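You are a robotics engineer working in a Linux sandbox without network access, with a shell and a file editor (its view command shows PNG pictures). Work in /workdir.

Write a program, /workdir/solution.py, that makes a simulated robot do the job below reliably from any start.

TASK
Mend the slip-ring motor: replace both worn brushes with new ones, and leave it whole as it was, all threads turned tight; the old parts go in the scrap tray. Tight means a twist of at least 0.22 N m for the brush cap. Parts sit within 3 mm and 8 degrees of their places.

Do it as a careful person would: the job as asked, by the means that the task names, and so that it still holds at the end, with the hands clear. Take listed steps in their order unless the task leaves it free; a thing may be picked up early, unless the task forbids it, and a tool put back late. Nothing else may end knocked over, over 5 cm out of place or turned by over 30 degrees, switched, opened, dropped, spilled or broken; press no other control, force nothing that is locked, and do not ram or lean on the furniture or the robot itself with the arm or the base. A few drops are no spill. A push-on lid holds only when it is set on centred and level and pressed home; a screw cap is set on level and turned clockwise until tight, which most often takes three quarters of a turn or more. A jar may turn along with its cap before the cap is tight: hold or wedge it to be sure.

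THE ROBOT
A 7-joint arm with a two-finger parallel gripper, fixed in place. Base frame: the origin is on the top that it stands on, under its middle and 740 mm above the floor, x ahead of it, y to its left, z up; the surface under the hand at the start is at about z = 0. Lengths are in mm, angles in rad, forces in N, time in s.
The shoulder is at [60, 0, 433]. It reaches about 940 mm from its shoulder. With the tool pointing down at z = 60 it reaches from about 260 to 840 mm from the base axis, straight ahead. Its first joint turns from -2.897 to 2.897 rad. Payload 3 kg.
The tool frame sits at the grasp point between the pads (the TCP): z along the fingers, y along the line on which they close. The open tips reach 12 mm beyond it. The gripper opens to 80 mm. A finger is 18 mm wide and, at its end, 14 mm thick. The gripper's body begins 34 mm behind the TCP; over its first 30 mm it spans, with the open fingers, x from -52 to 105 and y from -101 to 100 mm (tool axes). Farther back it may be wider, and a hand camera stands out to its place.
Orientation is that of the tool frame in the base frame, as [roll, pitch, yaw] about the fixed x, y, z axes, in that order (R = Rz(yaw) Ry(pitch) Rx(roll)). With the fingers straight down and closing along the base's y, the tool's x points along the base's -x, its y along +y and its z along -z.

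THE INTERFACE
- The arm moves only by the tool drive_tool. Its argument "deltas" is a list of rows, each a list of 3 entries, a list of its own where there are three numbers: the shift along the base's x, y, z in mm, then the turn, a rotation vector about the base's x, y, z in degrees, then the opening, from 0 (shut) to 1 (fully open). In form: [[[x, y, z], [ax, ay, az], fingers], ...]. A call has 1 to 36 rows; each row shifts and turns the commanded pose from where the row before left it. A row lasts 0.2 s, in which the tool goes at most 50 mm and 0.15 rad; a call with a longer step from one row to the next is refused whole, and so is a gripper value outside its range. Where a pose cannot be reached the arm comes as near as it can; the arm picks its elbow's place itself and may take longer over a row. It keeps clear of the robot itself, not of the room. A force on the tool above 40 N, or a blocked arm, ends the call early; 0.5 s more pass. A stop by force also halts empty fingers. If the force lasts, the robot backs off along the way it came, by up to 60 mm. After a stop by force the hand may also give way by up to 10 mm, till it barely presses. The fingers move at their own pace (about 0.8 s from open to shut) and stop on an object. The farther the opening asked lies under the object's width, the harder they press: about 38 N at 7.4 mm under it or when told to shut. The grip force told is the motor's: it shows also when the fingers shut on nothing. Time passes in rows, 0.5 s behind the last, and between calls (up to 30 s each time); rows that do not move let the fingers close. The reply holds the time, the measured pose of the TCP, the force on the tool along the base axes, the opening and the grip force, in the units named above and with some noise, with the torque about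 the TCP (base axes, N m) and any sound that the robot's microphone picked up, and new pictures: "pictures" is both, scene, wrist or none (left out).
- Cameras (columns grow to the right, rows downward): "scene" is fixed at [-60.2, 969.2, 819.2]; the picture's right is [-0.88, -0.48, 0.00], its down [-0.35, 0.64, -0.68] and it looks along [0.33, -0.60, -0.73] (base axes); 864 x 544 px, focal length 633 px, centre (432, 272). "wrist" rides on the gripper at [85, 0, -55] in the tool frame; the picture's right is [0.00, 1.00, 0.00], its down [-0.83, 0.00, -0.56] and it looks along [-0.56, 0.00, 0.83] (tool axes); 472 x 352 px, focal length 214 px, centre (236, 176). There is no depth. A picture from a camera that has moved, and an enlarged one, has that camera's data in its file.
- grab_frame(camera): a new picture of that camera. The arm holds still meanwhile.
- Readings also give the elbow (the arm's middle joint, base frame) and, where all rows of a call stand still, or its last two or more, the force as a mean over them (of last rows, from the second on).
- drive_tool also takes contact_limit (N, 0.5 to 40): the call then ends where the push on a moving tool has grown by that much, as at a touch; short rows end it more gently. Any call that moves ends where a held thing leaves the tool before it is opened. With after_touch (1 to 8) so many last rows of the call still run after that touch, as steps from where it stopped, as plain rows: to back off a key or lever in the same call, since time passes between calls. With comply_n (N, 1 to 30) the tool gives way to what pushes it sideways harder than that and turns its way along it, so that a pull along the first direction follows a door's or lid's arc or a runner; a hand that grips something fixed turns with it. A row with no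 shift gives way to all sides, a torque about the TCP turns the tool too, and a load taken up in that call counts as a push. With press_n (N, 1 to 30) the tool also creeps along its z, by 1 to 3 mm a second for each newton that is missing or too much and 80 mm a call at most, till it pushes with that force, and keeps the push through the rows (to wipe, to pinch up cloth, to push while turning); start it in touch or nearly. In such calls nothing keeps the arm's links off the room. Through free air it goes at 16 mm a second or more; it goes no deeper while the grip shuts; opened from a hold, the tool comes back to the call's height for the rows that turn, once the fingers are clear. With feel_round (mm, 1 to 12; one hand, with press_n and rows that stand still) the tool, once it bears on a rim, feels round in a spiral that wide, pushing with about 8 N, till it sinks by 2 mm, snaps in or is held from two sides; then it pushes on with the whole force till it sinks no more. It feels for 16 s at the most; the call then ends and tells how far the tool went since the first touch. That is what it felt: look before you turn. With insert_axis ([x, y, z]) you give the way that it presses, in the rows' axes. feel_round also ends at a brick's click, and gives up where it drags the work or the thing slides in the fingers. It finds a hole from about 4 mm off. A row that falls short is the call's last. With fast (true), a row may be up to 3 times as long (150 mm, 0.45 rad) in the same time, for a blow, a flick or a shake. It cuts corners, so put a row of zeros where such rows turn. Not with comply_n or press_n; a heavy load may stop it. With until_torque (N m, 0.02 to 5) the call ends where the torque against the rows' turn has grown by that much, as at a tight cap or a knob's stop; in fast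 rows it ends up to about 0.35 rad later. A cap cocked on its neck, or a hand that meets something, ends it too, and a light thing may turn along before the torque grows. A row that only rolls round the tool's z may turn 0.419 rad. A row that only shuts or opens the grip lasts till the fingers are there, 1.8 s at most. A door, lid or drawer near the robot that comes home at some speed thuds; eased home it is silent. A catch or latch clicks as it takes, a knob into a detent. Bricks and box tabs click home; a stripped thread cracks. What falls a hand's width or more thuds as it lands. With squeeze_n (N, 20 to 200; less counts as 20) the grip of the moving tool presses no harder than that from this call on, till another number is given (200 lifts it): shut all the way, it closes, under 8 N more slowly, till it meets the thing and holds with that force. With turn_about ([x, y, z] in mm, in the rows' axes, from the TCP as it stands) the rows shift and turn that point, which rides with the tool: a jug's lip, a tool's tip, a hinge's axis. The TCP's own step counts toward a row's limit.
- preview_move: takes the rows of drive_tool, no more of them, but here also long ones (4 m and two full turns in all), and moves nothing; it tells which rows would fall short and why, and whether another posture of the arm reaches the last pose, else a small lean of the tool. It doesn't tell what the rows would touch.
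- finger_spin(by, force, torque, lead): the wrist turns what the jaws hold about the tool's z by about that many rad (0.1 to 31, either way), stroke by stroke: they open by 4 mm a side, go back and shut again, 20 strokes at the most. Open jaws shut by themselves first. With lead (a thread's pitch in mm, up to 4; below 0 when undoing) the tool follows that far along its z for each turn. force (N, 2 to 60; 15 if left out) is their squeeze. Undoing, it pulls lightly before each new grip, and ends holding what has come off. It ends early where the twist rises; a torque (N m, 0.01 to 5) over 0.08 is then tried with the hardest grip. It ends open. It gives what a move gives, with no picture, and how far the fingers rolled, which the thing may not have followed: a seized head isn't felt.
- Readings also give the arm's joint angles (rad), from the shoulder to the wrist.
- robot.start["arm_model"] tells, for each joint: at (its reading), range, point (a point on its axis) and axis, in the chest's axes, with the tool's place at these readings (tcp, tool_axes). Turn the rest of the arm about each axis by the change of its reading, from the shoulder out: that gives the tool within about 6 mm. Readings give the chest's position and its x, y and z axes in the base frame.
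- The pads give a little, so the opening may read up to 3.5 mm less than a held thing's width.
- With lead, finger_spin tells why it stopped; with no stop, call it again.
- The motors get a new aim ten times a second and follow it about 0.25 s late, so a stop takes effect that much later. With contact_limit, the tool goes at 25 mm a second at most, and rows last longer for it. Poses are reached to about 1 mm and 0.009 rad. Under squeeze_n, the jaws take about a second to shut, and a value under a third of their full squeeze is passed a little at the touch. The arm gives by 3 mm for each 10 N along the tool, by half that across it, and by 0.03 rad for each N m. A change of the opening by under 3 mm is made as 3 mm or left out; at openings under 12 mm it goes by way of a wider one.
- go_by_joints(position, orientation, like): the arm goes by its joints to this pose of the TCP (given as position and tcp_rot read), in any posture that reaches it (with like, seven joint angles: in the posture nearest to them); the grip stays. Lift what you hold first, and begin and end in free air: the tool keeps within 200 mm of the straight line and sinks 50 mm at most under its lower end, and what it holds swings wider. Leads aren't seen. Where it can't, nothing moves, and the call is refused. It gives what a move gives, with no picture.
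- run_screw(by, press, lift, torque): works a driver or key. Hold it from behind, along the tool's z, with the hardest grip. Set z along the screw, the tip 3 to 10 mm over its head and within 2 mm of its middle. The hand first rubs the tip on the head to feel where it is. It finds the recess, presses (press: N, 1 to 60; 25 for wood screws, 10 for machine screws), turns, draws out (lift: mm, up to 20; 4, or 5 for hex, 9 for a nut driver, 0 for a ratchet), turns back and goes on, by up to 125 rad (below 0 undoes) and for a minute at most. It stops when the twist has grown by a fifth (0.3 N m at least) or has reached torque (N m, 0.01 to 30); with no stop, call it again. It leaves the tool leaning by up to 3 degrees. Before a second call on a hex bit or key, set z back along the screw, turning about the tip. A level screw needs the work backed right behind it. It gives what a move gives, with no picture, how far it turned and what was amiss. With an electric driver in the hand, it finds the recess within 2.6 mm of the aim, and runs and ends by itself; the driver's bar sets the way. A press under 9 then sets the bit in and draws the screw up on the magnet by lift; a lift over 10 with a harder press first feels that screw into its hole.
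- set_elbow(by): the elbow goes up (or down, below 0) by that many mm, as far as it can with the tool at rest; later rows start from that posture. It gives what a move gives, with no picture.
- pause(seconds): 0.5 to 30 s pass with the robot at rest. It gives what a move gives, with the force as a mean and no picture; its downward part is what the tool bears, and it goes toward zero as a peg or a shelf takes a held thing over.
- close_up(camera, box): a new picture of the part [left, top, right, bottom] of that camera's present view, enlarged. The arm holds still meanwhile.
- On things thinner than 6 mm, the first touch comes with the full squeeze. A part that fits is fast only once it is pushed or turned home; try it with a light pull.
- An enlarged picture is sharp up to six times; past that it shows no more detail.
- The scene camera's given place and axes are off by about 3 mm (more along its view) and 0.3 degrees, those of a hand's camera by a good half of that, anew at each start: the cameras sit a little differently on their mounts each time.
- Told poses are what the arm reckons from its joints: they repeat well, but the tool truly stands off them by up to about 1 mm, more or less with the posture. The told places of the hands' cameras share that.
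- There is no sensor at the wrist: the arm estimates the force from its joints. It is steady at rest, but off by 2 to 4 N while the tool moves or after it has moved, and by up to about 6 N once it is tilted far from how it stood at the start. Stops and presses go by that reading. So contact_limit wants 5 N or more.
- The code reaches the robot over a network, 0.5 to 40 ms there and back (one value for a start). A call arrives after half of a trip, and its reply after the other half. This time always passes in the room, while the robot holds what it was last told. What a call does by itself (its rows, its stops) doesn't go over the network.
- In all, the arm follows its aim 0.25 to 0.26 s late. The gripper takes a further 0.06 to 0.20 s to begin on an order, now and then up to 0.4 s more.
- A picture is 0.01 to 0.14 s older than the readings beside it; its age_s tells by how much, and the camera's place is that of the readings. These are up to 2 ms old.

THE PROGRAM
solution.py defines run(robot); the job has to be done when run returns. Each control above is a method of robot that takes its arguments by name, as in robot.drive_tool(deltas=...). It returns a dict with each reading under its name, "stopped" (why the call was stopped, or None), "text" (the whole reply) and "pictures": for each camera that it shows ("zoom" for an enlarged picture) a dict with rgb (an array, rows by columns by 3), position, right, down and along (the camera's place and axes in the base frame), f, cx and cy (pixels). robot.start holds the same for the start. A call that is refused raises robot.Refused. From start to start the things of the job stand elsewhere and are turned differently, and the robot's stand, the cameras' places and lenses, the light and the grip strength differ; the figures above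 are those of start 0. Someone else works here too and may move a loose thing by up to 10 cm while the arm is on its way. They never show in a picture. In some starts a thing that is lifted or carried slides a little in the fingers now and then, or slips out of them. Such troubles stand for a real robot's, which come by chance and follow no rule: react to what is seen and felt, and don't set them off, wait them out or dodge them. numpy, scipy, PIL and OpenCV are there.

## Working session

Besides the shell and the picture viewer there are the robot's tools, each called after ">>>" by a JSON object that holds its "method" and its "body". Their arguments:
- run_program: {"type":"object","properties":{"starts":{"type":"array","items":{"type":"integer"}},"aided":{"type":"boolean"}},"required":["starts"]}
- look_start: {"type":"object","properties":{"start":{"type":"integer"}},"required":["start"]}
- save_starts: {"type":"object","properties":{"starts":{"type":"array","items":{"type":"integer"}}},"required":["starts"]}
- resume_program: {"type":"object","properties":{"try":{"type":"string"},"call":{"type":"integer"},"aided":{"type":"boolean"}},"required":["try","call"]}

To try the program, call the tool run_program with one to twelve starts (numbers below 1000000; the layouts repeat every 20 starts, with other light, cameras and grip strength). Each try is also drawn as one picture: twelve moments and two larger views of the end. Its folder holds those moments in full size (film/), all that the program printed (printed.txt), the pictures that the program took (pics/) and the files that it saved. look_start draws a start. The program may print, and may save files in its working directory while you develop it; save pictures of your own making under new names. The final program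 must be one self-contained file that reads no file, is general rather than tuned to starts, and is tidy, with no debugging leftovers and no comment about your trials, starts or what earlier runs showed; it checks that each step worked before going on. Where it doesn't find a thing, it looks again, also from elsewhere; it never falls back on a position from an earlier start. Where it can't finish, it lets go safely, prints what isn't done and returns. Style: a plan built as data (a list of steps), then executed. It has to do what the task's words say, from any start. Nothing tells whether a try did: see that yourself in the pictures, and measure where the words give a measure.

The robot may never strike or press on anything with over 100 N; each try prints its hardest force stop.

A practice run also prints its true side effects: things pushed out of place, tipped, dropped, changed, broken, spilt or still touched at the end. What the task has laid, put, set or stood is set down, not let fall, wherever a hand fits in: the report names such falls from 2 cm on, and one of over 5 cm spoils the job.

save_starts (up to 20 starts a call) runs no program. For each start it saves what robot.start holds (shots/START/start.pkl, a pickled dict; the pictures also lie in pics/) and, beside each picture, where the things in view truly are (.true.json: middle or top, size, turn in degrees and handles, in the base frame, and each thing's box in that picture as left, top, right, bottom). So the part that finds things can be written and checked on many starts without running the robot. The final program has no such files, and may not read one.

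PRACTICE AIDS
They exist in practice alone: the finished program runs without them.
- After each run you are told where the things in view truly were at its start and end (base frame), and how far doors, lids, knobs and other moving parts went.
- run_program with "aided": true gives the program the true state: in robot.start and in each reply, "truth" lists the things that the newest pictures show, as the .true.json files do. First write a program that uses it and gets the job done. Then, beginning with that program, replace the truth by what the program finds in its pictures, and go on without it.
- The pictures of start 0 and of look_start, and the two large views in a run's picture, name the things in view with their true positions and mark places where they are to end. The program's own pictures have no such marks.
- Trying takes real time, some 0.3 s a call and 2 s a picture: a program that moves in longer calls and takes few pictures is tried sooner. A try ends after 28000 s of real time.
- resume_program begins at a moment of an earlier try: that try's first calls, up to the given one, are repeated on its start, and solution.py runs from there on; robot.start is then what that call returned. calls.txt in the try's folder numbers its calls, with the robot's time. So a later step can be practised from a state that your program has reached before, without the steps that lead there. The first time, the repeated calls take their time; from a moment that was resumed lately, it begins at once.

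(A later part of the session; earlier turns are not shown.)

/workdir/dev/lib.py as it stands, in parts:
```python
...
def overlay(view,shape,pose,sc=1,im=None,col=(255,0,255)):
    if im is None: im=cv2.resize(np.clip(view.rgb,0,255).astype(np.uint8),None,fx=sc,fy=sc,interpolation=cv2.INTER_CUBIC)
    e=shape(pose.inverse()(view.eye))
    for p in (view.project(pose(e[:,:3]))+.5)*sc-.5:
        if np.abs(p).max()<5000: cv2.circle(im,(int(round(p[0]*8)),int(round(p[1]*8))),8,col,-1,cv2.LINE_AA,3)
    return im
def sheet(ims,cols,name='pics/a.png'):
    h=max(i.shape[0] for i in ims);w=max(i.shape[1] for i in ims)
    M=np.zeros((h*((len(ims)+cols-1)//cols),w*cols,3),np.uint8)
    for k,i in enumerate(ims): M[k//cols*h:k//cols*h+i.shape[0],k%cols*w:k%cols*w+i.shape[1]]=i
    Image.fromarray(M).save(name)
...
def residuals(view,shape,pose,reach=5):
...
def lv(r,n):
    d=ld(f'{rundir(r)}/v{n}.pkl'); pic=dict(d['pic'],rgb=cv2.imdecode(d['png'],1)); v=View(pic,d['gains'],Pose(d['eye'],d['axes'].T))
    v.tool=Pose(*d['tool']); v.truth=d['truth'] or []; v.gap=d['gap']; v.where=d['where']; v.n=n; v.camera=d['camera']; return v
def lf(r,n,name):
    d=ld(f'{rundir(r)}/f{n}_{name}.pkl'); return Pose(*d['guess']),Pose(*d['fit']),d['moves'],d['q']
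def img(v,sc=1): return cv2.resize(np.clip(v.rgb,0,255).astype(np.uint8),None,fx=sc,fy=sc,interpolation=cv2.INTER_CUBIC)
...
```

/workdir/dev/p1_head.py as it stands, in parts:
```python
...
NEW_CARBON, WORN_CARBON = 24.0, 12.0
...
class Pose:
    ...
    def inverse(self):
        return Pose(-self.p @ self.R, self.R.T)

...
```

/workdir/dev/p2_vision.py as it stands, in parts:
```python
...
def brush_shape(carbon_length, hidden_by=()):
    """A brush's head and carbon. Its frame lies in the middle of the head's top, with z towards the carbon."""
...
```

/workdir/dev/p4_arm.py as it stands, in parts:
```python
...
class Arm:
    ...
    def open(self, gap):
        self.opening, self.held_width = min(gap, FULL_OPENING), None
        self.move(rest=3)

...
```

```bash
cd /workdir; cat dev/p3_find.py dev/p4_arm.py
```

```text
# ---------------------------------------------------------------- rough search by colour
# A template lists colours, each with the points of the thing's frame that should show it and the share of
# them that is enough.

def outline(low, high, z, spacing):
    points = grid(*[np.linspace(a, b, int((b - a) / spacing) + 2) for a, b in zip(low, high)], [z])
    return points[(np.isclose(points[:, :2], low) | np.isclose(points[:, :2], high)).any(1)]


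def motor_template():
    shell = [(x, (radius - 3) * np.cos(a), MOTOR_AXIS_HEIGHT + (radius - 3) * np.sin(a))
             for start, end, radius in MOTOR_DRUMS[:2] for x in np.linspace(start + 12, end - 16, 4)
             for a in np.radians([0, 45, 90, 135, 180, 225, 315]) if abs(x) > 30 or np.sin(a) < 0.5]
    shell += list(grid(np.linspace(MOTOR_FEET[0][0] + 5, MOTOR_FEET[1][0] - 5, 4), [-72, 72], [6]))
    cap = np.vstack([circle(CAP_RADIUS - 3, CAP_SEATED_TOP - depth, 8)[:, :3] for depth in (2, 28)])
    return [("motor", np.array(shell), 1), ("black", cap, 1), ("bench", outline((-100, -120), (250, 120), 0, 40), 0.45)]


def leaflet_template():
    """The leaflet's frame lies in the middle of its front edge, with y towards its back."""
    slope = np.hypot(LEAFLET_LEAN, LEAFLET_HEIGHT)
    face = np.array([X, [0, LEAFLET_LEAN / slope, LEAFLET_HEIGHT / slope], 0 * Z])
    inner, outer = (outline((-LEAFLET_WIDTH / 2 - margin, -margin), (LEAFLET_WIDTH / 2 + margin, slope + margin), 0, 35)
                    for margin in (-7, 9))
    middle = grid(np.linspace(-0.4, 0.4, 9) * LEAFLET_WIDTH, np.linspace(0.1, 0.7, 6) * slope, [0])
    return [("white", inner @ face, 1), ("bench", outer[outer[:, 1] < 0.6 * slope] @ face, 1),
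            ("print", middle @ face, 0.15), ("white", middle @ face, 0.4)]


def tray_template():
    half = np.array(TRAY_SIZE) / 2
    rims = [outline(margin - half, half - margin, z, 15) for z, margin in ((TRAY_RIM - 1, 2), (2, 5))]
    return [("tray", np.vstack(rims), 1)]


def cap_template():
    solid = np.vstack([circle(radius, z, 10)[:, :3] for radius, z in ((12, 31), (25, 31), (25, 2))])
    return [("black", solid, 1), ("not black", circle(CAP_RADIUS + 22, CAP_HEIGHT / 2, 16)[:, :3], 0.8)]


def standing_brush_template(head_colour):
    head = grid([-3.5, 0, 3.5], [-6.5, 0, 6.5], BRUSH_TOP_IN_RACK - np.array([1, 8]))
    return [(head_colour, head, 1), ("not " + head_colour, circle(22, BRUSH_TOP_IN_RACK, 12)[:, :3], 0.7)]


def search(view, template, around, reach, step, count=1):
    """The best places of a template within reach of a point: a list of score (0 to 1) and pose."""
    images = [view.mask(colour).astype(np.float32) for colour, _, _ in template]

    def scores(trials):
        cos, sin = np.cos(trials[:, 2:]), np.sin(trials[:, 2:])
        total = 1.0
        for image, (_, points, enough) in zip(images, template):
            x, y, z = points.T
            placed = np.stack([trials[:, :1] + cos * x - sin * y, trials[:, 1:2] + sin * x + cos * y, 0 * cos + z], -1)
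            total = total * np.minimum(view.sample(image, placed, 0.3 * enough).mean(1) / enough, 1)
        return total ** (1 / len(images))

    steps = np.array([step, step, np.pi / 8])
    offsets = np.arange(-reach, reach + 1, step)
    places = grid(offsets + around[0], offsets + around[1], [0])
    places = places[view.sample(ndimage.maximum_filter(images[0], 61), places + Z * template[0][1][:, 2].mean()) > 0]
    if not len(places):
        return [(0.0, on_bench(around, 0))]
    trials = (places[:, None] + grid([0], [0], np.arange(-np.pi, np.pi, steps[2]))).reshape(-1, 3)
    rough = np.concatenate([scores(part) for part in np.array_split(trials, len(trials) // 5000 + 1)])
    nearby = grid(*[np.linspace(-1, 1, 7)] * 3) * steps
    found = []
    for _ in range(12 * count):
        best = trials[rough.argmax()]
        rough[(np.abs(trials - best) < 2.1 * steps).all(1)] = 0
        for scale in (1, 0.6, 0.3, 0.15):
            fine = scores(best + scale * nearby)
            best = best + scale * nearby[fine > fine.max() - 0.005].mean(0)
        found.append((fine.max(), on_bench(best, best[2])))
    distinct = []
    for score, pose in sorted(found, key=lambda item: -item[0]):
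        if all(np.linalg.norm(pose.p - other.p) > 4 * step for _, other in distinct):
            distinct.append((score, pose))
    return distinct[:count]


# ---------------------------------------------------------------- the arm

def lean_and_heading(pose):
    """A hanging frame as the rotation vector that leans it from upright, and its heading before that."""
    axis = np.cross(-Z, pose.R[:, 2])
    lean = axis / (np.linalg.norm(axis) + 1e-12) * np.arctan2(np.linalg.norm(axis), -pose.R[2, 2])
    return lean, heading_of(turn(-lean) @ pose.R[:, 0])


def outward(point):
    """The level way from the shoulder to a point."""
    return at_height(point, 0) - SHOULDER_AHEAD * unit(at_height(point, 0))


def within_reach(point, heading):
    """The tool at a point, upright or leaning out as far as it needs to get there."""
    way = outward(point)
    lean = np.radians(np.clip((np.linalg.norm(way) + SHOULDER_AHEAD - UPRIGHT_REACH) / 3, 0, 30))
    return Pose(point, turn(lean * np.cross(unit(way), Z)) @ hanging(heading))


def roll_at(pose):
    """About where the last joint stands with the tool at this pose."""
    middle = np.mean(ROLL_RANGE)
    return middle + wrap(np.pi + heading_of(pose.p) - lean_and_heading(pose)[1] - middle)


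def way_between(start, end, step, roll):
    """Poses from start to end, a row apart at most, and where the last joint then stands if it began at roll."""
    (lean, heading), (end_lean, end_heading) = lean_and_heading(start), lean_and_heading(end)
    swing, sweep = wrap(end_heading - heading), wrap(heading_of(end.p) - heading_of(start.p))
    if abs(swing) + abs(sweep) > 0.3:
        swing += 2 * np.pi * np.round((roll + sweep - swing - np.mean(ROLL_RANGE)) / (2 * np.pi))
    angle = abs(swing) + np.linalg.norm(end_lean - lean)
    count = int(max(np.linalg.norm(end.p - start.p) / step, angle / 0.14)) + 1
    poses = [Pose(start.p + t * (end.p - start.p), turn(lean + t * (end_lean - lean)) @ hanging(heading + t * swing))
             for t in np.arange(1, count + 1) / count]
    return poses, roll + sweep - swing


def hand_points():
    """Points on the gripper's body, the hand camera and the wrist."""
    return np.vstack([grid([-35, 0, 35], np.linspace(-101, 101, 9), [-34, -64, -100]),
                      grid([-52], [-35, 0, 35], [-45, -64, -100]),
                      grid([70, 105], [-25, 25], [-34, -75]),
                      *[circle(60, z, 8)[:, :3] for z in (-130, -170, -210)]])


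def finger_points(gap):
    offsets = gap / 2 + np.array([0, FINGER_THICKNESS])
    return np.vstack([grid([-FINGER_HALF_WIDTH, FINGER_HALF_WIDTH], np.r_[offsets, -offsets], [FINGER_TIP, -6]),
                      grid([-12, 12], [-offsets[1] - 14, offsets[1] + 14], [-22])])


class Slipped(Trouble):
    """What the hand held has left it."""


class Arm:
    """Moves the tool, works the fingers and takes pictures."""

    def __init__(self, robot):
        self.robot, self.reply = robot, robot.start
        self.aim, self.opening = self.pose, FULL_OPENING
        self.held_width = None
        self.gains = {camera: white_gains(picture["rgb"]) for camera, picture in robot.start["pictures"].items()}
        along = unit(np.subtract(CAMERA_AIM, CAMERA_PLACE))
        self.mount = Pose(CAMERA_PLACE, np.array([Y, np.cross(along, Y), along]).T)

    @property
    def pose(self):
        return Pose(self.reply["position"], Rotation.from_euler("xyz", self.reply["tcp_rot"]).as_matrix())

    @property
    def gap(self):
        return self.reply["finger_gap"]

    @property
    def roll(self):
        """What roll_at tells of the present pose, in the winding that the last joint is really in."""
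        joint = self.reply["joint angles"][6]
        return joint + wrap(roll_at(self.pose) - joint)

    def call(self, control, **arguments):
        """Use a control and tell why it stopped, if it did."""
        reply = getattr(self.robot, control)(**arguments)
        self.reply = {**self.reply, **reply}
        return reply["stopped"] or ""

    def move(self, *targets, step=40.0, rest=0, **options):
        """Go through the targets. Returns whether a touch ended the move."""
        here, roll, rows = self.aim, self.roll, []
        for target in targets:
            poses, roll = way_between(here, target, step, roll)
            for pose in poses:
                rotation = Rotation.from_matrix(pose.R @ here.R.T).as_rotvec(degrees=True)
                rows.append([(pose.p - here.p).tolist(), rotation.tolist(), self.opening / FULL_OPENING])
                here = pose
        rows += [[[0, 0, 0], [0, 0, 0], self.opening / FULL_OPENING]] * rest
        for first in range(0, len(rows), 36):
            stopped = self.call("drive_tool", deltas=rows[first:first + 36], **options)
            self.aim = self.pose if stopped else here
            if self.held_width and ("left the tool" in stopped or abs(self.gap - self.held_width) > 5):
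                self.held_width = None
                raise Slipped("the part slipped out of the fingers")
            if "as much as was asked" in stopped:
                return True
            if stopped:
                raise Trouble(stopped)
        if np.linalg.norm(self.pose.p - here.p) > 8:
            self.aim = self.pose
            raise Trouble("the arm does not reach its aim")
        return False

    def shift(self, by, step=15.0, **options):
        return self.move(self.aim.shifted(by), step=step, **options)

    def feel(self, rise, force=6.0):
        """Go slowly up or down so far or till a touch. Returns whether it was a touch."""
        return self.shift(rise * Z, step=3.0, contact_limit=force)

    def align(self, target, tip=0.0):
        """Go to a pose close by and bring a point so far along the tool as near its aim as the arm's steps allow."""
        self.move(target, step=10, rest=1)
        for tolerance in np.arange(0.35, 0.9, 0.07):
            miss = target(tip * Z) - self.pose(tip * Z)
            if np.linalg.norm(miss[:2]) < tolerance:
                break
            self.shift(0.6 * miss, rest=1)

    def spin(self, by, **options):
        """Turn what lies between the fingers until the wrist stops by itself. Returns why, and how far it rolled."""
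        rolled, stopped = 0.0, ""
        while not stopped and abs(by - rolled) > 0.5:
            stopped = self.call("finger_spin", by=by - rolled, lead=np.sign(by) * THREAD_PITCH, **options)
            rolled += np.sign(by) * max(abs(self.reply["fingers rolled"]), 0.5)
        self.aim = self.pose
        if "still held" not in stopped:
            self.opening, self.held_width = self.gap, None
        return stopped, abs(rolled)

    def open(self, gap):
        self.opening, self.held_width = min(gap, FULL_OPENING), None
        self.move(rest=3)

    def grip(self, width, force=40.0):
        self.opening = 0.0
        self.move(rest=3, squeeze_n=force)
        if not -4 < self.gap - width < 2.5:
            raise Trouble(f"the fingers shut to {self.gap:.0f} mm on a part of {width:.0f} mm")
        self.held_width = self.gap

    def view(self, picture, camera):
        return View(picture, self.gains[camera], self.pose @ self.mount if camera == "wrist" else camera_pose(picture))

    def look(self, camera="wrist"):
        self.call("grab_frame", camera=camera)
        return self.view(self.reply["pictures"][camera], camera)

    def look_at(self, points, margin=8):
        """An enlarged picture by the hand camera that takes in these points."""
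        whole = self.view(self.robot.start["pictures"]["wrist"], "wrist")
        pixels = np.clip(whole.project(points), 0, whole.size)
        size = whole.size * np.clip(((np.ptp(pixels, axis=0) + 2 * margin) / whole.size).max(), 1 / 6, 1)
        corner = np.clip((pixels.min(0) + pixels.max(0) - size) / 2, 0, whole.size - size)
        self.call("close_up", camera="wrist", box=np.rint(np.r_[corner, corner + size]).astype(int).tolist())
        return self.view(self.reply["pictures"]["zoom"], "wrist")

    def calibrate(self):
        """Shift the hand camera's place till the fingers show where they are."""
        shape = finger_shape(self.gap)
        points = shape(None)[:, :3]
        for reach in (5.0, 1.0, 1.0):
            tool = self.pose
            if reach > 1:
                views = [self.view(self.robot.start["pictures"]["wrist"], "wrist")]
            else:
                views = [self.look_at(tool(points[side * points[:, 1] > 0]), 20) for side in (-1, 1)]
            fingers, share = fit_edges(views, shape, tool, shifts(*(reach * tool.R.T)))
            self.mount = self.mount.shifted(-tool.inverse()(fingers.p))
            if reach == 1 and share > 0.7:
                return
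        raise Trouble("the fingers are not seen clearly")
```

```bash
cd /workdir; cat dev/p5_job.py; cat dev/wrap.py; cat dev/lib.py dev/ed.py
```

```text
# ---------------------------------------------------------------- the bench and getting about on it

class Bench:
    """What is known of the things on the bench, and moves and looks that keep clear of them."""

    def __init__(self, arm):
        self.arm = arm
        self.motor = self.leaflet = self.tray = None
        self.overviews = []

    def distance(self, points):
        """How far the nearest of these points is from the bench and the large things on it."""
        gaps = [points[:, 2], cylinder_distance(np.hypot(*points.T[:2]), points[:, 2], STAND_RADIUS, 0, STAND_HEIGHT)]
        if self.motor:
            x, y, z = (local := self.motor.inverse()(points)).T
            gaps += [cylinder_distance(np.hypot(y, z - MOTOR_AXIS_HEIGHT), x, radius, start, end)
                     for start, end, radius in MOTOR_DRUMS]
            gaps += [cylinder_distance(np.hypot(x, y), z, CAP_RADIUS, MOTOR_AXIS_HEIGHT, CAP_SEATED_TOP),
                     box_distance(local, *MOTOR_FEET)]
        if self.leaflet:
            local = self.leaflet.inverse()(points)
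            block = box_distance(local, (-LEAFLET_WIDTH / 2, 0, 0), (LEAFLET_WIDTH / 2, LEAFLET_DEPTH, LEAFLET_HEIGHT))
            gaps.append(np.maximum(block, local @ unit(np.array([0, -LEAFLET_HEIGHT, LEAFLET_LEAN]))))
        if self.tray:
            half = np.array(TRAY_SIZE) / 2
            gaps.append(box_distance(self.tray.inverse()(points), np.r_[-half, 0], np.r_[half, TRAY_RIM]))
        return np.min(gaps)

    def easiest(self, poses, enough=25.0):
        """Of these tool poses, one that the last joint allows and that has room for the hand, with little turning."""
        def cost(pose):
            roll, room = roll_at(pose), self.distance(pose(hand_points()))
            beyond = max(ROLL_RANGE[0] - roll, roll - ROLL_RANGE[1], 0)
            return 100 * beyond + max(enough - room, 0) + abs(roll - self.arm.roll)
        best = min(poses, key=cost)
        if self.distance(best(hand_points())) < 4:
            raise Trouble("there is no room for the hand")
        return best

    def travel(self, target):
        """Go up as far as needed, across, and down to the target."""
        arm, start = self.arm, self.arm.aim
        load = grid([-CAP_RADIUS, CAP_RADIUS], [0], [BRUSH_LENGTH + 5] if arm.held_width else [])
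        body = np.vstack([hand_points(), finger_points(arm.gap), load])
        lowest = max(start.p[2], target.p[2])
        for height in np.arange(lowest, max(lowest, LEAFLET_HEIGHT + 80) + 15, 15):
            over = [Pose(at_height(pose.p, height), pose.R) for pose in (start, target)]
            swept = np.vstack([pose(body) for pose in way_between(*over, 25, arm.roll)[0]])
            if self.distance(swept) > 15 and swept[:, 2].min() > BRUSH_TOP_IN_RACK + 15:
                break
        arm.move(*over, target, rest=1)

    def hover(self, point, headings=None, back=0.0):
        """Bring the tool over a point, or so far back from it that the camera looks nearly straight down on it."""
        poses = []
        for heading in np.arange(12) * np.pi / 6 if headings is None else headings:
            pose = within_reach(point - back * turn(Z * heading)[:, 0], heading)
            body = np.vstack([hand_points(), finger_points(self.arm.gap)])
            while self.distance(pose(body)) < 15:
                pose = pose.shifted(10 * Z)
            poses.append(pose)
        low = min(pose.p[2] for pose in poses)
        self.travel(self.easiest([pose for pose in poses if pose.p[2] < low + 40], enough=15))

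    def overlook(self, point):
        """Look out over a point from high up, with the camera on the robot's side."""
        way = unit(at_height(point, 0))
        place = way * np.clip(point @ way - 130, 340, 480) + 420 * Z
        self.arm.move(Pose(place, hanging(heading_of(-way))), rest=1)
        return self.arm.look()

    def find(self, name, template, near, step, good):
        """Look for a thing from over its last known place, then where the scene camera suggests, then round about."""
        def places():
            yield near
            for _, pose in search(self.arm.look("scene"), template, self.motor.p, 600, step, count=2):
                yield pose.p
            for angle in np.arange(6) * np.pi / 3:
                yield self.motor(turn(Z * angle) @ X * 280 + 70 * X)

        for place in places():
            if STAND_RADIUS < np.hypot(*place[:2]) < 900 and (not self.leaflet or self.leaflet.inverse()(place)[1] < 100):
                self.hover(at_height(place, 200))
                score, pose = search(self.arm.look(), template, place, 240, step)[0]
                if score > good:
                    return pose
        raise Trouble(f"the {name} is not found")

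    def free_place(self):
        """A spot of bare bench in easy reach, as wide as the hand and near the motor."""
        axis = np.arange(-800, 801, 10)
        points = grid(axis, axis, [0])
        bare = np.any([view.sample(view.mask("bench"), points) for view in self.overviews], 0)
        bare = ndimage.median_filter(bare.reshape(len(axis), -1), 3)
        room = 10 * ndimage.distance_transform_edt(np.pad(bare, 1))[1:-1, 1:-1].ravel()
        reach = np.hypot(*points.T[:2])
        worth = np.minimum(room, 140) - 0.1 * np.linalg.norm(points - self.motor.p, axis=1)
        best = np.where((reach > 340) & (reach < 650), worth, -np.inf).argmax()
        if room[best] < 60:
            raise Trouble("there is no free place on the bench")
        return points[best]


# ---------------------------------------------------------------- the job

def upright(reach, height=0.0, heading=0.0):
    """The moves of a thing that stays upright."""
    return shifts(reach * X, reach * Y, height * Z) + turns(heading * Z)


def extent(pose, radius, *heights):
    return pose(np.vstack([circle(radius, z, 8)[:, :3] for z in heights]))


class Job:
    def __init__(self, robot):
        self.arm = Arm(robot)
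        self.bench = Bench(self.arm)
        self.holder = self.cap_place = None
        self.scrapped = 0

    @property
    def across_slots(self):
        """The hand's heading for work on the holder: closing across the slots, the camera away from the motor."""
        return self.bench.motor.heading + np.pi

    def measure(self, name, shape, guess, moves, points, good=0.5):
        """Place a thing exactly in an enlarged picture of these points."""
        view = self.arm.look_at(points)
        pose, share = fit_edges([view], shape, guess, moves)
        if share < good:
            raise Trouble(f"the {name} is not seen clearly")
        return pose

    def survey(self):
        arm, bench = self.arm, self.bench
        arm.calibrate()
        template = motor_template()
        scene = arm.view(arm.robot.start["pictures"]["scene"], "scene")
        for _ in range(3):
            view = bench.overlook(search(scene, template, 0 * Z, 900, 20)[0][1].p)
            bench.overviews += [scene, view]
            score, motor = search(view, template, 0 * Z, 900, 15)[0]
            if score > 0.75:
                break
            scene = arm.look("scene")
        else:
            raise Trouble("the motor is not found")
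        bench.motor = motor
        score, leaflet = search(view, leaflet_template(), motor.p, 450, 20)[0]
        bench.leaflet = leaflet if score > 0.7 else None
        bench.tray = max((search(view, tray_template(), motor.p, 700, 20)[0] for view in bench.overviews),
                         key=lambda found: found[0])[1]

    def see_cap(self, top, headings=None, reach=10.0):
        """The cap's place, with its top about there."""
        self.bench.hover(top + 45 * Z, headings, back=55)
        guess = Pose(top, hanging(0))
        return self.measure("cap", cap_shape, guess, upright(reach, 3), extent(guess, CAP_RADIUS + reach, 0, CAP_HEIGHT))

    def grip_cap(self, cap, headings):
        arm = self.arm
        grasp = self.bench.easiest([Pose(cap(CAP_GRIP_DEPTH * Z), hanging(heading)) for heading in headings])
        arm.open(FULL_OPENING)
        self.bench.travel(grasp.shifted(45 * Z))
        arm.align(grasp.shifted(30 * Z))
        if arm.feel(-30):
            raise Trouble("the fingers do not pass the cap")
        arm.grip(2 * CAP_RADIUS)

    def take_cap_off(self):
        arm, bench = self.arm, self.bench
        cap = self.see_cap(bench.motor(CAP_SEATED_TOP * Z), [self.across_slots])
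        bench.motor = on_bench(cap.p, bench.motor.heading)
        self.grip_cap(cap, [self.across_slots])
        stopped, _ = arm.spin(-26, force=30, torque=1.0)
        if "come off" not in stopped:
            raise Trouble("the cap does not come off")
        if arm.feel(10, 9):
            raise Trouble("the cap still holds")
        arm.shift(35 * Z)
        self.cap_place = bench.free_place()
        spot = at_height(self.cap_place, CAP_HEIGHT - CAP_GRIP_DEPTH)
        down = bench.easiest([Pose(spot, hanging(heading)) for heading in np.arange(12) * np.pi / 6], enough=40)
        bench.travel(down.shifted(35 * Z))
        if not arm.feel(-43):
            raise Trouble("the cap does not reach the bench")
        arm.open(FULL_OPENING)
        arm.shift(60 * Z)

    def see_holder(self):
        bench = self.bench
        guess = bench.motor.shifted(HOLDER_TOP * Z)
        bench.hover(guess.p + 55 * Z, [self.across_slots], back=60)
        moves = upright(3, 2, 0.05 if self.holder else 0.3)
        self.holder = self.measure("holder", holder_shape, guess, moves, extent(guess, CAP_RADIUS, 0, 18), good=0.35)
        bench.motor = on_bench(self.holder.p, self.holder.heading)

    def mouth(self, slot):
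        """The top of a slot, as a hanging frame."""
        return Pose(self.holder(slot * X), hanging(self.across_slots))

    def grip_brush(self, brush):
        """Take an upright brush by its head."""
        arm = self.arm
        grasp = within_reach(brush(BRUSH_GRIP_DEPTH * Z), brush.heading)
        arm.open(BRUSH_WIDTH + 14)
        self.bench.travel(grasp.shifted(32 * Z))
        arm.align(grasp.shifted(20 * Z))
        if arm.feel(-20):
            raise Trouble("the fingers do not pass the brush")
        arm.grip(BRUSH_WIDTH)
        held = arm.pose.inverse() @ brush
        if arm.feel(32, 15):
            raise Trouble("the brush sticks")
        return held

    def scrap_brush(self, slot):
        arm, bench = self.arm, self.bench
        self.see_holder()
        self.grip_brush(self.mouth(slot).shifted((BRUSH_TOP_IN_MOTOR - HOLDER_TOP) * Z))
        bench.tray = bench.find("scrap tray", tray_template(), bench.tray.p, 12, 0.85)
        side = np.sign(bench.tray.R[:, 0] @ bench.tray.p) * (1 if self.scrapped == 0 else -1)
        spot = bench.tray([18 * side, 0, TRAY_FLOOR + BRUSH_LENGTH - BRUSH_GRIP_DEPTH])
        down = bench.easiest([within_reach(spot, heading) for heading in np.arange(12) * np.pi / 6], enough=30)
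        bench.travel(down.shifted(55 * Z))
        arm.move(down.shifted(25 * Z), step=10)
        if not arm.feel(-37):
            raise Trouble("the brush does not reach the tray's floor")
        arm.open(BRUSH_WIDTH + 8)
        self.scrapped += 1
        arm.shift(50 * Z)

    def see_new_brush(self):
        """The outermost new brush that still stands in its rack."""
        arm, bench = self.arm, self.bench
        template = standing_brush_template("brass")
        near = search(bench.overviews[-1], template, bench.motor.p, 400, 6)[0][1].p
        bench.find("new brush", template, near, 5, 0.7)
        seen = [pose for score, pose in search(arm.look(), template, near, 100, 4, count=2) if score > 0.7]
        rough = max(seen, key=lambda pose: np.linalg.norm(pose.p - bench.motor.p))
        top = at_height(rough.p, BRUSH_TOP_IN_RACK)
        heading = bench.easiest([within_reach(top, rough.heading + k * np.pi) for k in (0, 1)]).heading
        bench.hover(top + 35 * Z, [heading], back=25)
        guess = Pose(top, hanging(heading))
        shape = brush_shape(NEW_CARBON, [((-30, -30, 34), (30, 30, 50))])
        return self.measure("new brush", shape, guess, upright(6, 1.5, 0.4), extent(guess, 16, 0, 34))

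    def fit_brush(self, slot):
        arm, bench = self.arm, self.bench
        if slot > 0:
            self.see_holder()
        held = self.grip_brush(self.see_new_brush())
        shape = brush_shape(NEW_CARBON)
        for _ in range(4):
            bench.travel(self.mouth(slot).shifted((BRUSH_LENGTH + 22) * Z) @ held.inverse())
            arm.move(self.mouth(slot).shifted((BRUSH_LENGTH + 13) * Z) @ held.inverse(), step=8, rest=2)
            tool = arm.pose
            view = arm.look_at(np.vstack([extent(self.holder, HOLDER_RADIUS, 0), extent(tool @ held, 10, 0, BRUSH_LENGTH)]))
            x, y, z = tool.R.T
            brush, share = fit_edges([view], shape, tool @ held, shifts(4 * x, y, 8 * z) + turns(0.01 * x, 0.15 * y, 0.02 * z))
            held = tool.inverse() @ brush
            self.holder, seen = fit_edges([view], holder_shape, self.holder, upright(1.5, 1, 0.01))
            on_mouth = self.mouth(slot).shifted(BRUSH_LENGTH * Z) @ held.inverse()
            arm.align(on_mouth.shifted(3 * Z), tip=BRUSH_LENGTH)
            seated = on_mouth.shifted((BRUSH_TOP_IN_MOTOR - HOLDER_TOP - BRUSH_LENGTH) * Z)
            arm.feel(seated.p[2] - 4 - arm.pose.p[2], 9)
            if arm.pose.p[2] < seated.p[2] + 2.5:
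                break
        else:
            raise Trouble("the brush does not enter its slot")
        arm.open(BRUSH_WIDTH + 14)
        arm.shift(40 * Z)

    def screw_cap_on(self):
        arm, bench = self.arm, self.bench
        rough = bench.find("cap", cap_template(), self.cap_place, 8, 0.8)
        cap = self.see_cap(at_height(rough.p, CAP_HEIGHT))
        self.grip_cap(cap, arm.pose.heading + np.arange(12) * np.pi / 6)
        held = arm.pose.inverse() @ Pose(cap.p, hanging(arm.pose.heading))
        arm.shift(30 * Z)
        start = Pose(at_height(self.holder.p, self.holder.p[2] - HOLDER_TOP + THREAD_START + CAP_HEIGHT), hanging(self.across_slots))
        bench.travel(start.shifted(45 * Z) @ held.inverse())
        tool = arm.pose
        x, y, z = tool.R.T
        cap = self.measure("cap", cap_shape, tool @ held, shifts(4 * x, y, 8 * z) + turns(0.1 * y), extent(tool @ held, CAP_RADIUS, 0, CAP_HEIGHT), good=0.3)
        held = tool.inverse() @ cap
        on_thread = start @ held.inverse()
        arm.align(on_thread.shifted(28 * Z), tip=22)
        arm.feel(-32)
        if abs(arm.pose.p[2] - on_thread.p[2]) > 3:
            raise Trouble("the cap does not sit on its thread")
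        stopped, rolled = arm.spin(28, force=10, torque=0.35)
        if "torque" not in stopped:
            raise Trouble("the cap does not come tight")
        arm.open(FULL_OPENING)
        arm.shift(50 * Z)
        self.see_cap(bench.motor(CAP_SEATED_TOP * Z), [self.across_slots], reach=3)


PLAN = [
    ("survey the bench", Job.survey),
    ("take the cap off", Job.take_cap_off),
    ("scrap the first worn brush", Job.scrap_brush, -SLOT_OFFSET),
    ("scrap the second worn brush", Job.scrap_brush, SLOT_OFFSET),
    ("fit the first new brush", Job.fit_brush, SLOT_OFFSET),
    ("fit the second new brush", Job.fit_brush, -SLOT_OFFSET),
    ("screw the cap on", Job.screw_cap_on),
]


def run(robot):
    job = Job(robot)
    for name, step, *arguments in PLAN:
        try:
            step(job, *arguments)
        except Trouble as trouble:
            print(f"Not done: {name}: {trouble}")
            return
    print("Done.")


# ================================================================ development wrapper
import pickle as _pk, traceback as _tb, sys as _sys, time as _time
np.set_printoptions(precision=2, suppress=True, linewidth=200)
_log = open('log.txt', 'w'); _S = dict(n=0, arm=None, brief=[])
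def L(*a): print(*a, file=_log, flush=True)
def _where():
    f = _sys._getframe(2); names = []
    while f:
        if f.f_code.co_name[0] not in '_<' and f.f_code.co_name not in ('run', 'move', 'call'): names.append(f.f_code.co_name)
        if f.f_code.co_name == 'run': break
        f = f.f_back
    return '/'.join(names[::-1])
_call = Arm.call
def _dcall(self, control, **kw):
    _S['arm'] = self; before = self.aim; _S['calls'] = _S.get('calls', 0) + 1
    try: st = _call(self, control, **kw)
    except Exception as e:
        L('REFUSED', control, e); raise
    r = self.reply
    if control in ('grab_frame', 'close_up'):
        L(f"#{_S['calls']} {r['clock']:6.1f} {_where()} {control} {kw} -> v{_S['n']+1}"); return st
    err = ''
    if control == 'drive_tool':
        aim = before.p + np.sum([d[0] for d in kw['deltas']], 0); err = f"n{len(kw['deltas'])} e{self.pose.p - aim}"
    l, h = lean_and_heading(self.pose)
    snd = [x for x in r['text'].split('\n') if 'sound' in x or 'heard' in x]
    L(f"#{_S['calls']} {r['clock']:6.1f} {_where()} p{self.pose.p} h{np.degrees(h):.1f} l{np.degrees(l[:2])} {err} F{r['contact_force']} M{r['moment'][2]} g{r['finger_gap']}/{r['grip_force']} q{np.array(r['joint angles'])[[0,2,6]]}", (r['fingers rolled'], r['strokes']) if control == 'finger_spin' else '', st[:90], *snd)
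    if snd: _S['brief'].append(f"{r['clock']:.0f}s {_where()} {snd}")
    return st
Arm.call = _dcall
_view = Arm.view
def _dview(self, picture, camera):
    v = _view(self, picture, camera)
    if _sys._getframe(1).f_code.co_name == 'look_at' and picture is self.robot.start['pictures']['wrist']: return v
    _S['n'] += 1; v.n = _S['n']
    ok, png = cv2.imencode('.png', picture['rgb'])
    _pk.dump(dict(png=png, pic={k: x for k, x in picture.items() if k != 'rgb'}, gains=self.gains[camera], eye=v.eye, axes=v.axes, tool=(self.pose.p, self.pose.R), gap=self.gap, truth=self.reply.get('truth'), where=_where(), camera=camera), open(f"v{v.n}.pkl", 'wb'))
    return v
Arm.view = _dview
def _truth(p):
    t = [(np.linalg.norm(np.array(x.get('centre', x.get('top')))[:2] - p[:2]), i, x) for i, x in enumerate(_S['arm'].reply.get('truth') or [])] if _S['arm'] else []
    if not t: return ''
    x = min(t)[2]; return f"| {x['name']} {x.get('centre', x.get('top'))} yaw {x.get('yaw')} tilt {x.get('tilt')}"
_fit = fit_edges
def fit_edges(views, shape, pose, moves):
    t0 = _time.process_time(); F, q = _fit(views, shape, pose, moves); T = _S['arm'].pose if _S['arm'] else F; G = T.inverse() @ F
    _pk.dump(dict(guess=(pose.p, pose.R), fit=(F.p, F.R), moves=np.array(moves), q=q), open(f"f{views[0].n}_{shape.__qualname__.split('.')[0]}.pkl", 'wb'))
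    L(f"   FIT {shape.__qualname__.split('.')[0]} v{views[0].n} q{q:.2f} p{F.p} h{np.degrees(F.heading):.1f} moved{F.p - pose.p} {np.degrees(Rotation.from_matrix(F.R @ pose.R.T).as_rotvec())}", f"in tool {G.p} {np.degrees(Rotation.from_matrix(G.R).as_rotvec())}" if np.linalg.norm(G.p) < 25 else '', _truth(F.p), f"{_time.process_time()-t0:.1f}s")
    return F, q
_search = search
def search(view, template, *a, **k):
    t0 = _time.process_time(); out = _search(view, template, *a, **k)
    for s, F in out: L(f"   SEARCH {template[0][0]} v{view.n} s{s:.2f} p{F.p[:2]} h{np.degrees(F.heading):.1f}", _truth(F.p), f"{_time.process_time()-t0:.1f}s")
    return out
_init = Trouble.__init__
def _dinit(self, *a):
    _init(self, *a); L('TROUBLE', _where(), a); _S['brief'].append(f"{_S['arm'].reply['clock'] if _S['arm'] else 0:.0f}s #{_S.get('calls')} {_where()}: {a[0][:70]}")
Trouble.__init__ = _dinit
_run = run
def run(robot):
    try: _run(robot)
    except Exception: L(_tb.format_exc()); print(_tb.format_exc()[-600:])
    print(*_S['brief'], sep='\n')
import glob,json,pickle,os
from PIL import Image
for _f in sorted(glob.glob('/workdir/dev/p[0-9]_*.py')): exec(compile(open(_f).read(),_f,'exec'))
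np.set_printoptions(precision=2,suppress=True,linewidth=170)
def ld(f):
    d=pickle.load(open(f,'rb')); return d
def tool_of(pic):
    A=np.array([pic['right'],pic['down'],pic['along']]); T=np.array([[0,1,0],[-0.8276,0,-0.5614],[-0.5614,0,0.8276]])
    R=A.T@T; R=Rotation.from_matrix(R).as_matrix(); return Pose(np.array(pic['position'])-R@[85,0,-55],R)
def overlay(view,shape,pose,sc=1,im=None,col=(255,0,255)):
    if im is None: im=cv2.resize(np.clip(view.rgb,0,255).astype(np.uint8),None,fx=sc,fy=sc,interpolation=cv2.INTER_CUBIC)
    e=shape(pose.inverse()(view.eye))
    for p in (view.project(pose(e[:,:3]))+.5)*sc-.5:
        if np.abs(p).max()<5000: cv2.circle(im,(int(round(p[0]*8)),int(round(p[1]*8))),8,col,-1,cv2.LINE_AA,3)
    return im
def sheet(ims,cols,name='pics/a.png'):
    h=max(i.shape[0] for i in ims);w=max(i.shape[1] for i in ims)
    M=np.zeros((h*((len(ims)+cols-1)//cols),w*cols,3),np.uint8)
    for k,i in enumerate(ims): M[k//cols*h:k//cols*h+i.shape[0],k%cols*w:k%cols*w+i.shape[1]]=i
    Image.fromarray(M).save(name)
def start(s):
    d=pickle.load(open(f'/workdir/shots/{s}/start.pkl','rb'))
    d['things']=sum((json.load(open(f'/workdir/shots/{s}/pics/000_{c}.true.json'))['things'] for c in ('scene','wrist')),[])
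    return d
def told(pos,rot): return Pose(pos,Rotation.from_euler('xyz',rot).as_matrix())
_a=np.arctan2(85,125); MOUNT=Pose([85,0,-55],np.array([[0,1,0],[-np.cos(_a),0,-np.sin(_a)],[-np.sin(_a),0,np.cos(_a)]]).T)
def rect(view,pose,half,res,gridmm=None):
    n=int(2*half/res); g=(np.arange(n)-n/2+.5)*res
    P=pose(np.stack(np.broadcast_arrays(g[:,None],g[None,:],0*g[None,:]),-1))
    im=cv2.remap(np.clip(view.rgb,0,255).astype(np.uint8),view.project(P).astype(np.float32),None,cv2.INTER_CUBIC)
    if gridmm:
        for k in np.arange(-(half//gridmm)*gridmm,half,gridmm):
            for j in np.arange(-(half//gridmm)*gridmm,half,gridmm):
                cv2.circle(im,(int(round(k/res+n/2-.5)),int(round(j/res+n/2-.5))),1,(255,0,0) if k==0 or j==0 else (255,255,255),-1)
    return im
def residuals(view,shape,pose,reach=5):
    e=shape(pose.inverse()(view.eye)); P=pose(e[:,:3]); T=e[:,3:]@pose.R.T; ok=view.contains(view.project(P),4); e,P,T=e[ok],P[ok],T[ok]
    px=view.project(P); n=unit(view.project(P+.1*T)-px)[:,::-1]*[1,-1]; pr=contrast(view,px,n,reach)
    k=pr[:,1:-1].argmax(1)+1; r=np.arange(len(k)); b,m,a=pr[r,k-1],pr[r,k],pr[r,k+1]; off=(k+np.clip(.5*(b-a)/(b-2*m+a-1e-9),-1,1))/2-reach
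    groups={}
    for i in r:
        ax=np.abs(e[i,3:]).argmax()
        if abs(e[i,3+ax])<.9999 or abs(np.hypot(*e[i,:2])-22)<.01: continue
        groups.setdefault(tuple('*' if j==ax else round(float(e[i,j]),2) for j in range(3)),[]).append(i)
    for g,idx in groups.items():
        sl=[np.mean(((view.project(P[idx]+.01*pose.R[:,j])-px[idx])*n[idx]).sum(1))*100 for j in range(3)]
        o=np.median(off[idx]); print('  ',g,len(idx),f'str {np.median(m[idx]):.2f} px {o:5.2f} mm:',' '.join(f'{"xyz"[j]}{o/sl[j]:+.2f}' for j in range(3) if abs(sl[j])>1.5))
def rundir(r): return sorted(glob.glob(f'/workdir/runs/{r}*'))[0] if not os.path.isdir(str(r)) else r
def lv(r,n):
    d=ld(f'{rundir(r)}/v{n}.pkl'); pic=dict(d['pic'],rgb=cv2.imdecode(d['png'],1)); v=View(pic,d['gains'],Pose(d['eye'],d['axes'].T))
    v.tool=Pose(*d['tool']); v.truth=d['truth'] or []; v.gap=d['gap']; v.where=d['where']; v.n=n; v.camera=d['camera']; return v
def lf(r,n,name):
    d=ld(f'{rundir(r)}/f{n}_{name}.pkl'); return Pose(*d['guess']),Pose(*d['fit']),d['moves'],d['q']
def img(v,sc=1): return cv2.resize(np.clip(v.rgb,0,255).astype(np.uint8),None,fx=sc,fy=sc,interpolation=cv2.INTER_CUBIC)
def dots(v,pts,im,sc,col=(255,0,255)):
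    for p in (v.project(pts)+.5)*sc-.5:
        if np.abs(p).max()<5000: cv2.circle(im,(int(round(p[0]*8)),int(round(p[1]*8))),12,col,-1,cv2.LINE_AA,3)
    return im
def maskim(v,sc=1):
    im=np.zeros(v.rgb.shape,np.uint8)+60
    for c,k in dict(bench=(0,110,0),motor=(60,120,255),tray=(255,0,0),white=(255,255,255),black=(255,0,255),rust=(160,80,0),brass=(255,255,0)).items(): im[v.mask(c)]=k
    return cv2.resize(im,None,fx=sc,fy=sc,interpolation=cv2.INTER_NEAREST)
def tr(v,name): return [t for t in v.truth if t['name']==name]
def sub(f,*pairs):
    s=open(f).read()
    for a,b in pairs:
        assert a in s,(f,a); s=s.replace(a,b)
    open(f,'w').write(s)
def between(f,a,b,new):
    s=open(f).read(); i=s.index(a); j=s.index(b,i) if b else len(s); open(f,'w').write(s[:i]+new+s[j:])
P1,P2,P3,P4,P5=['/workdir/dev/'+n+'.py' for n in ('p1_head','p2_vision','p3_find','p4_arm','p5_job')]
```

View /workdir/start0/pics/000_scene.png

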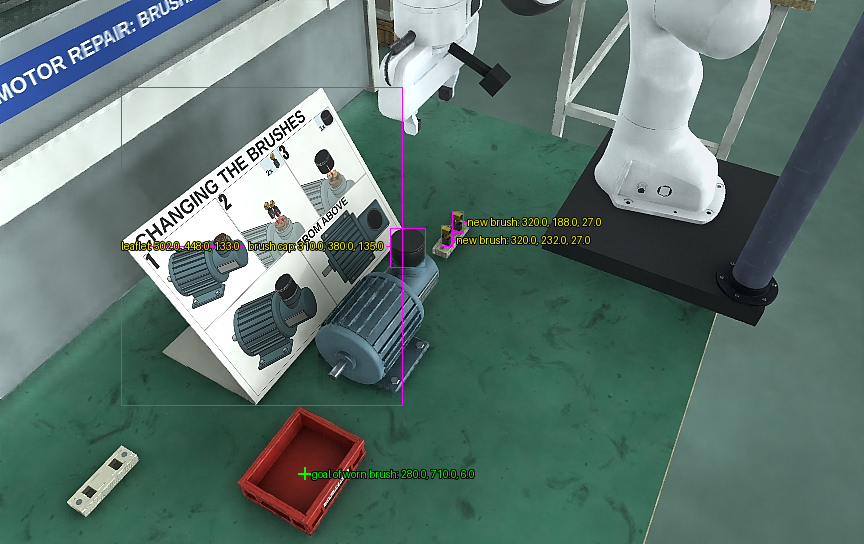

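```bash
cd /workdir; ls runs/018_start2 | tr '\n' ' '; grep -v "look grab\|close_up" runs/018_start2/log.txt | sed 's/  */ /g' | grep "FIT\|TROUBLE\|SEARCH" | cut -c1-260
```

```text
calls.txt f11_holder_shape.pkl f14_brush_shape.pkl f15_brush_shape.pkl f15_holder_shape.pkl f16_brush_shape.pkl f16_holder_shape.pkl f1_finger_shape.pkl f2_finger_shape.pkl f6_cap_shape.pkl f7_holder_shape.pkl f9_holder_shape.pkl film film.png log.txt pics printed.txt solution.py v1.pkl v10.pkl v11.pkl v12.pkl v13.pkl v14.pkl v15.pkl v16.pkl v17.pkl v18.pkl v2.pkl v3.pkl v4.pkl v5.pkl v6.pkl v7.pkl v8.pkl v9.pkl  FIT finger_shape v1 q1.00 p[ 74.77 417.98 391.6 ] h-180.0 moved[ 2.77 1.38 -2.8 ] [0. 0. 0.] in tool [0. 0. 0.] [0. 0. 0.] 0.0s
 FIT finger_shape v2 q1.00 p[ 71.77 416.62 394.57] h-180.0 moved[-0.23 0.02 0.17] [0. 0. 0.] in tool [ 0.23 0.02 -0.17] [0. 0. 0.] | brush cap [360.0, 380.0, 135.0] yaw -90.0 tilt 0 0.0s
 SEARCH motor v4 s0.91 p[360. 386.67] h90.0 | brush cap [360.0, 380.0, 135.0] yaw -90.0 tilt 0 0.3s
 SEARCH motor v5 s0.80 p[363. 387.25] h92.6 | brush cap [360.0, 380.0, 135.0] yaw -90.0 tilt 0 0.3s
 SEARCH white v5 s0.97 p[514.83 538.92] h-96.4 | brush cap [360.0, 380.0, 135.0] yaw -90.0 tilt 0 0.4s
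 SEARCH tray v4 s1.00 p[324.62 717.41] h-90.3 | scrap tray [330.0, 710.0, 6.0] yaw -90.0 tilt None 0.1s
 SEARCH tray v5 s0.97 p[328.02 706.07] h-92.0 | scrap tray [330.0, 710.0, 6.0] yaw -90.0 tilt None 0.1s
 FIT cap_shape v6 q0.89 p[359.97 379.96 149.77] h0.0 moved[-3.03 -7.29 -2.23] [0. 0. 0.] | brush cap [360.0, 380.0, 135.0] yaw -90.0 tilt 0 0.0s
 FIT holder_shape v7 q0.55 p[359.79 379.93 130.15] h90.0 moved[-0.18 -0.03 0.15] [ 0. 0. -2.66] | worn brush [360.0, 370.0, 125.0] yaw -90.0 tilt 0 0.1s
 SEARCH tray v8 s1.00 p[329.15 711.66] h-89.6 | scrap tray [330.0, 710.0, 6.0] yaw -90.0 tilt None 0.1s
 FIT holder_shape v9 q0.69 p[359.91 379.8 130.59] h89.9 moved[ 0.12 -0.13 0.59] [ 0. 0. -0.02] | worn brush [360.0, 390.0, 125.0] yaw -90.0 tilt 0 0.1s
 SEARCH tray v10 s1.00 p[330.39 709.13] h-89.7 | scrap tray [330.0, 711.0, 6.0] yaw -90.0 tilt None 0.1s
 FIT holder_shape v11 q0.88 p[359.82 379.7 130.35] h90.0 moved[-0.09 -0.1 0.35] [0. 0. 0.03] | new brush [370.0, 232.0, 27.0] yaw -90.0 tilt 0 0.1s
 SEARCH brass v5 s0.85 p[369.72 187.6 ] h-69.4 | new brush [370.0, 188.0, 27.0] yaw -90.0 tilt 0 0.1s
 SEARCH brass v12 s1.00 p[370.82 228.94] h-51.1 | new brush [370.0, 232.0, 27.0] yaw -90.0 tilt 0 0.1s
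 SEARCH brass v13 s1.00 p[369.23 229.34] h-15.9 | new brush [370.0, 232.0, 27.0] yaw -90.0 tilt 0 0.1s
 SEARCH brass v13 s0.97 p[371.05 187.07] h-69.0 | new brush [370.0, 188.0, 27.0] yaw -90.0 tilt 0 0.1s
 FIT brush_shape v14 q0.86 p[369.79 187.8 49.97] h-89.8 moved[-1.26 0.73 -0.03] [ 0. 0. -20.81] | new brush [370.0, 188.0, 27.0] yaw -90.0 tilt 0 0.0s
 FIT brush_shape v15 q0.87 p[360.1 391.53 188.38] h-90.7 moved[-0. 2.34 -1.09] [-1. -0.5 -0.48] in tool [-2.63 0.03 -1.57] [0.54 0.99 0.28] | new brush [360.0, 390.0, 167.0] yaw -91.0 tilt 0 0.0s
 FIT holder_shape v15 q0.87 p[359.85 380.06 129.88] h90.0 moved[ 0.04 0.36 -0.47] [ 0. 0. -0.01] | new brush [360.0, 390.0, 167.0] yaw -91.0 tilt 0 0.0s
 FIT brush_shape v16 q0.84 p[359.85 389.44 187.54] h-89.9 moved[-0.1 0.93 -1.06] [ 2.14 -0.41 -0.07] in tool [-3.55 0.12 -0.49] [ 0.96 -1.14 0.34] | new brush [360.0, 388.0, 167.0] yaw -89.0 tilt 2 0.1s
 FIT holder_shape v16 q0.87 p[359.91 379.87 129.86] h89.9 moved[ 0.05 -0.19 -0.03] [ 0. 0. -0.05] | new brush [360.0, 388.0, 167.0] yaw -89.0 tilt 2 0.0s
 SEARCH brass v5 s0.85 p[369.72 187.6 ] h-69.4 | new brush [370.0, 232.0, 27.0] yaw -90.0 tilt 0 0.1s
 SEARCH brass v17 s0.97 p[370.16 228.06] h-17.1 | new brush [370.0, 232.0, 27.0] yaw -90.0 tilt 0 0.1s
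 SEARCH brass v18 s1.00 p[369.65 228.85] h-13.2 | new brush [370.0, 232.0, 27.0] yaw -90.0 tilt 0 0.1s
TROUBLE fit_brush/see_new_brush/easiest ('there is no room for the hand',)
```

```bash
cd /workdir; cat > /tmp/a.py <<'E'
exec(open('dev/lib.py').read())
ims=[]
for n,sh in ((14,brush_shape(NEW_CARBON, [((-30, -30, 34), (30, 30, 50))])),(15,brush_shape(NEW_CARBON))):
    v=lv('018',n); g,F,m,q=lf('018',n,'brush_shape')
    print(v.size,v.focal, F.inverse()(v.eye))
    ims+= [img(v,2), overlay(v,sh,F,2)]
    residuals(v,sh,F)
sheet(ims,2)
E
python3 /tmp/a.py
```

```text
[472 352] 814.2 [ 58.78 -24.63 -92.56]
   ('*', -8.0, 0.4) 8 str 0.65 px -0.04 mm: y+0.01
   ('*', -8.0, 10.0) 8 str 0.77 px -0.36 mm: y+0.05
   ('*', 8.0, 0.4) 8 str 0.86 px -0.69 mm: y+0.10 z-0.29
   (-5.0, '*', 0.4) 12 str 0.81 px  0.11 mm: x+0.02 z+0.03
   (5.0, '*', 0.4) 12 str 0.77 px  0.38 mm: x+0.06 z+0.10
   (5.0, '*', 10.0) 12 str 0.73 px -0.89 mm: x-0.14 z-0.28
   (-5.0, -8.0, '*') 14 str 0.79 px  0.26 mm: x-0.16 y-0.04
   (5.0, -8.0, '*') 14 str 0.65 px  0.89 mm: x-0.44 y-0.14
   (5.0, 8.0, '*') 14 str 0.78 px -0.03 mm: x+0.01 y+0.01
   ('*', -8.0, 22.0) 8 str 0.54 px  0.99 mm: y-0.16
   ('*', 8.0, 22.0) 5 str 0.81 px  1.63 mm: y-0.27 z+0.96
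   (-5.0, '*', 22.0) 1 str 0.82 px  0.96 mm: x+0.18 z+0.32
   (5.0, '*', 22.0) 12 str 0.65 px -2.99 mm: x-0.52 z-1.10
[472 352] 492.5 [ 91.12  -2.39 -54.46]
   ('*', -8.0, 0.4) 8 str 0.80 px -1.91 mm: y+0.38
   ('*', 8.0, 0.4) 8 str 0.82 px  0.54 mm: y-0.11
   (-5.0, '*', 0.4) 12 str 0.82 px -2.44 mm: x-0.91 z-0.52
   (5.0, '*', 0.4) 12 str 0.80 px  0.68 mm: x+0.22 z+0.14
   (5.0, '*', 10.0) 12 str 0.78 px -0.23 mm: x-0.07 z-0.06
   (5.0, -8.0, '*') 20 str 0.68 px  0.31 mm: y-0.07
   (5.0, 8.0, '*') 20 str 0.70 px -1.10 mm: y+0.25
   ('*', -8.0, 22.0) 8 str 0.77 px  0.14 mm: y-0.03
   ('*', 8.0, 22.0) 8 str 0.84 px  1.29 mm: y-0.30
   (-5.0, '*', 22.0) 4 str 0.71 px  0.59 mm: x+0.22 z+0.17
   (5.0, '*', 22.0) 12 str 0.76 px -0.91 mm: x-0.31 z-0.27
   (5.0, '*', 46.0) 12 str 0.78 px  5.00 mm: x+1.75 z+2.05
```

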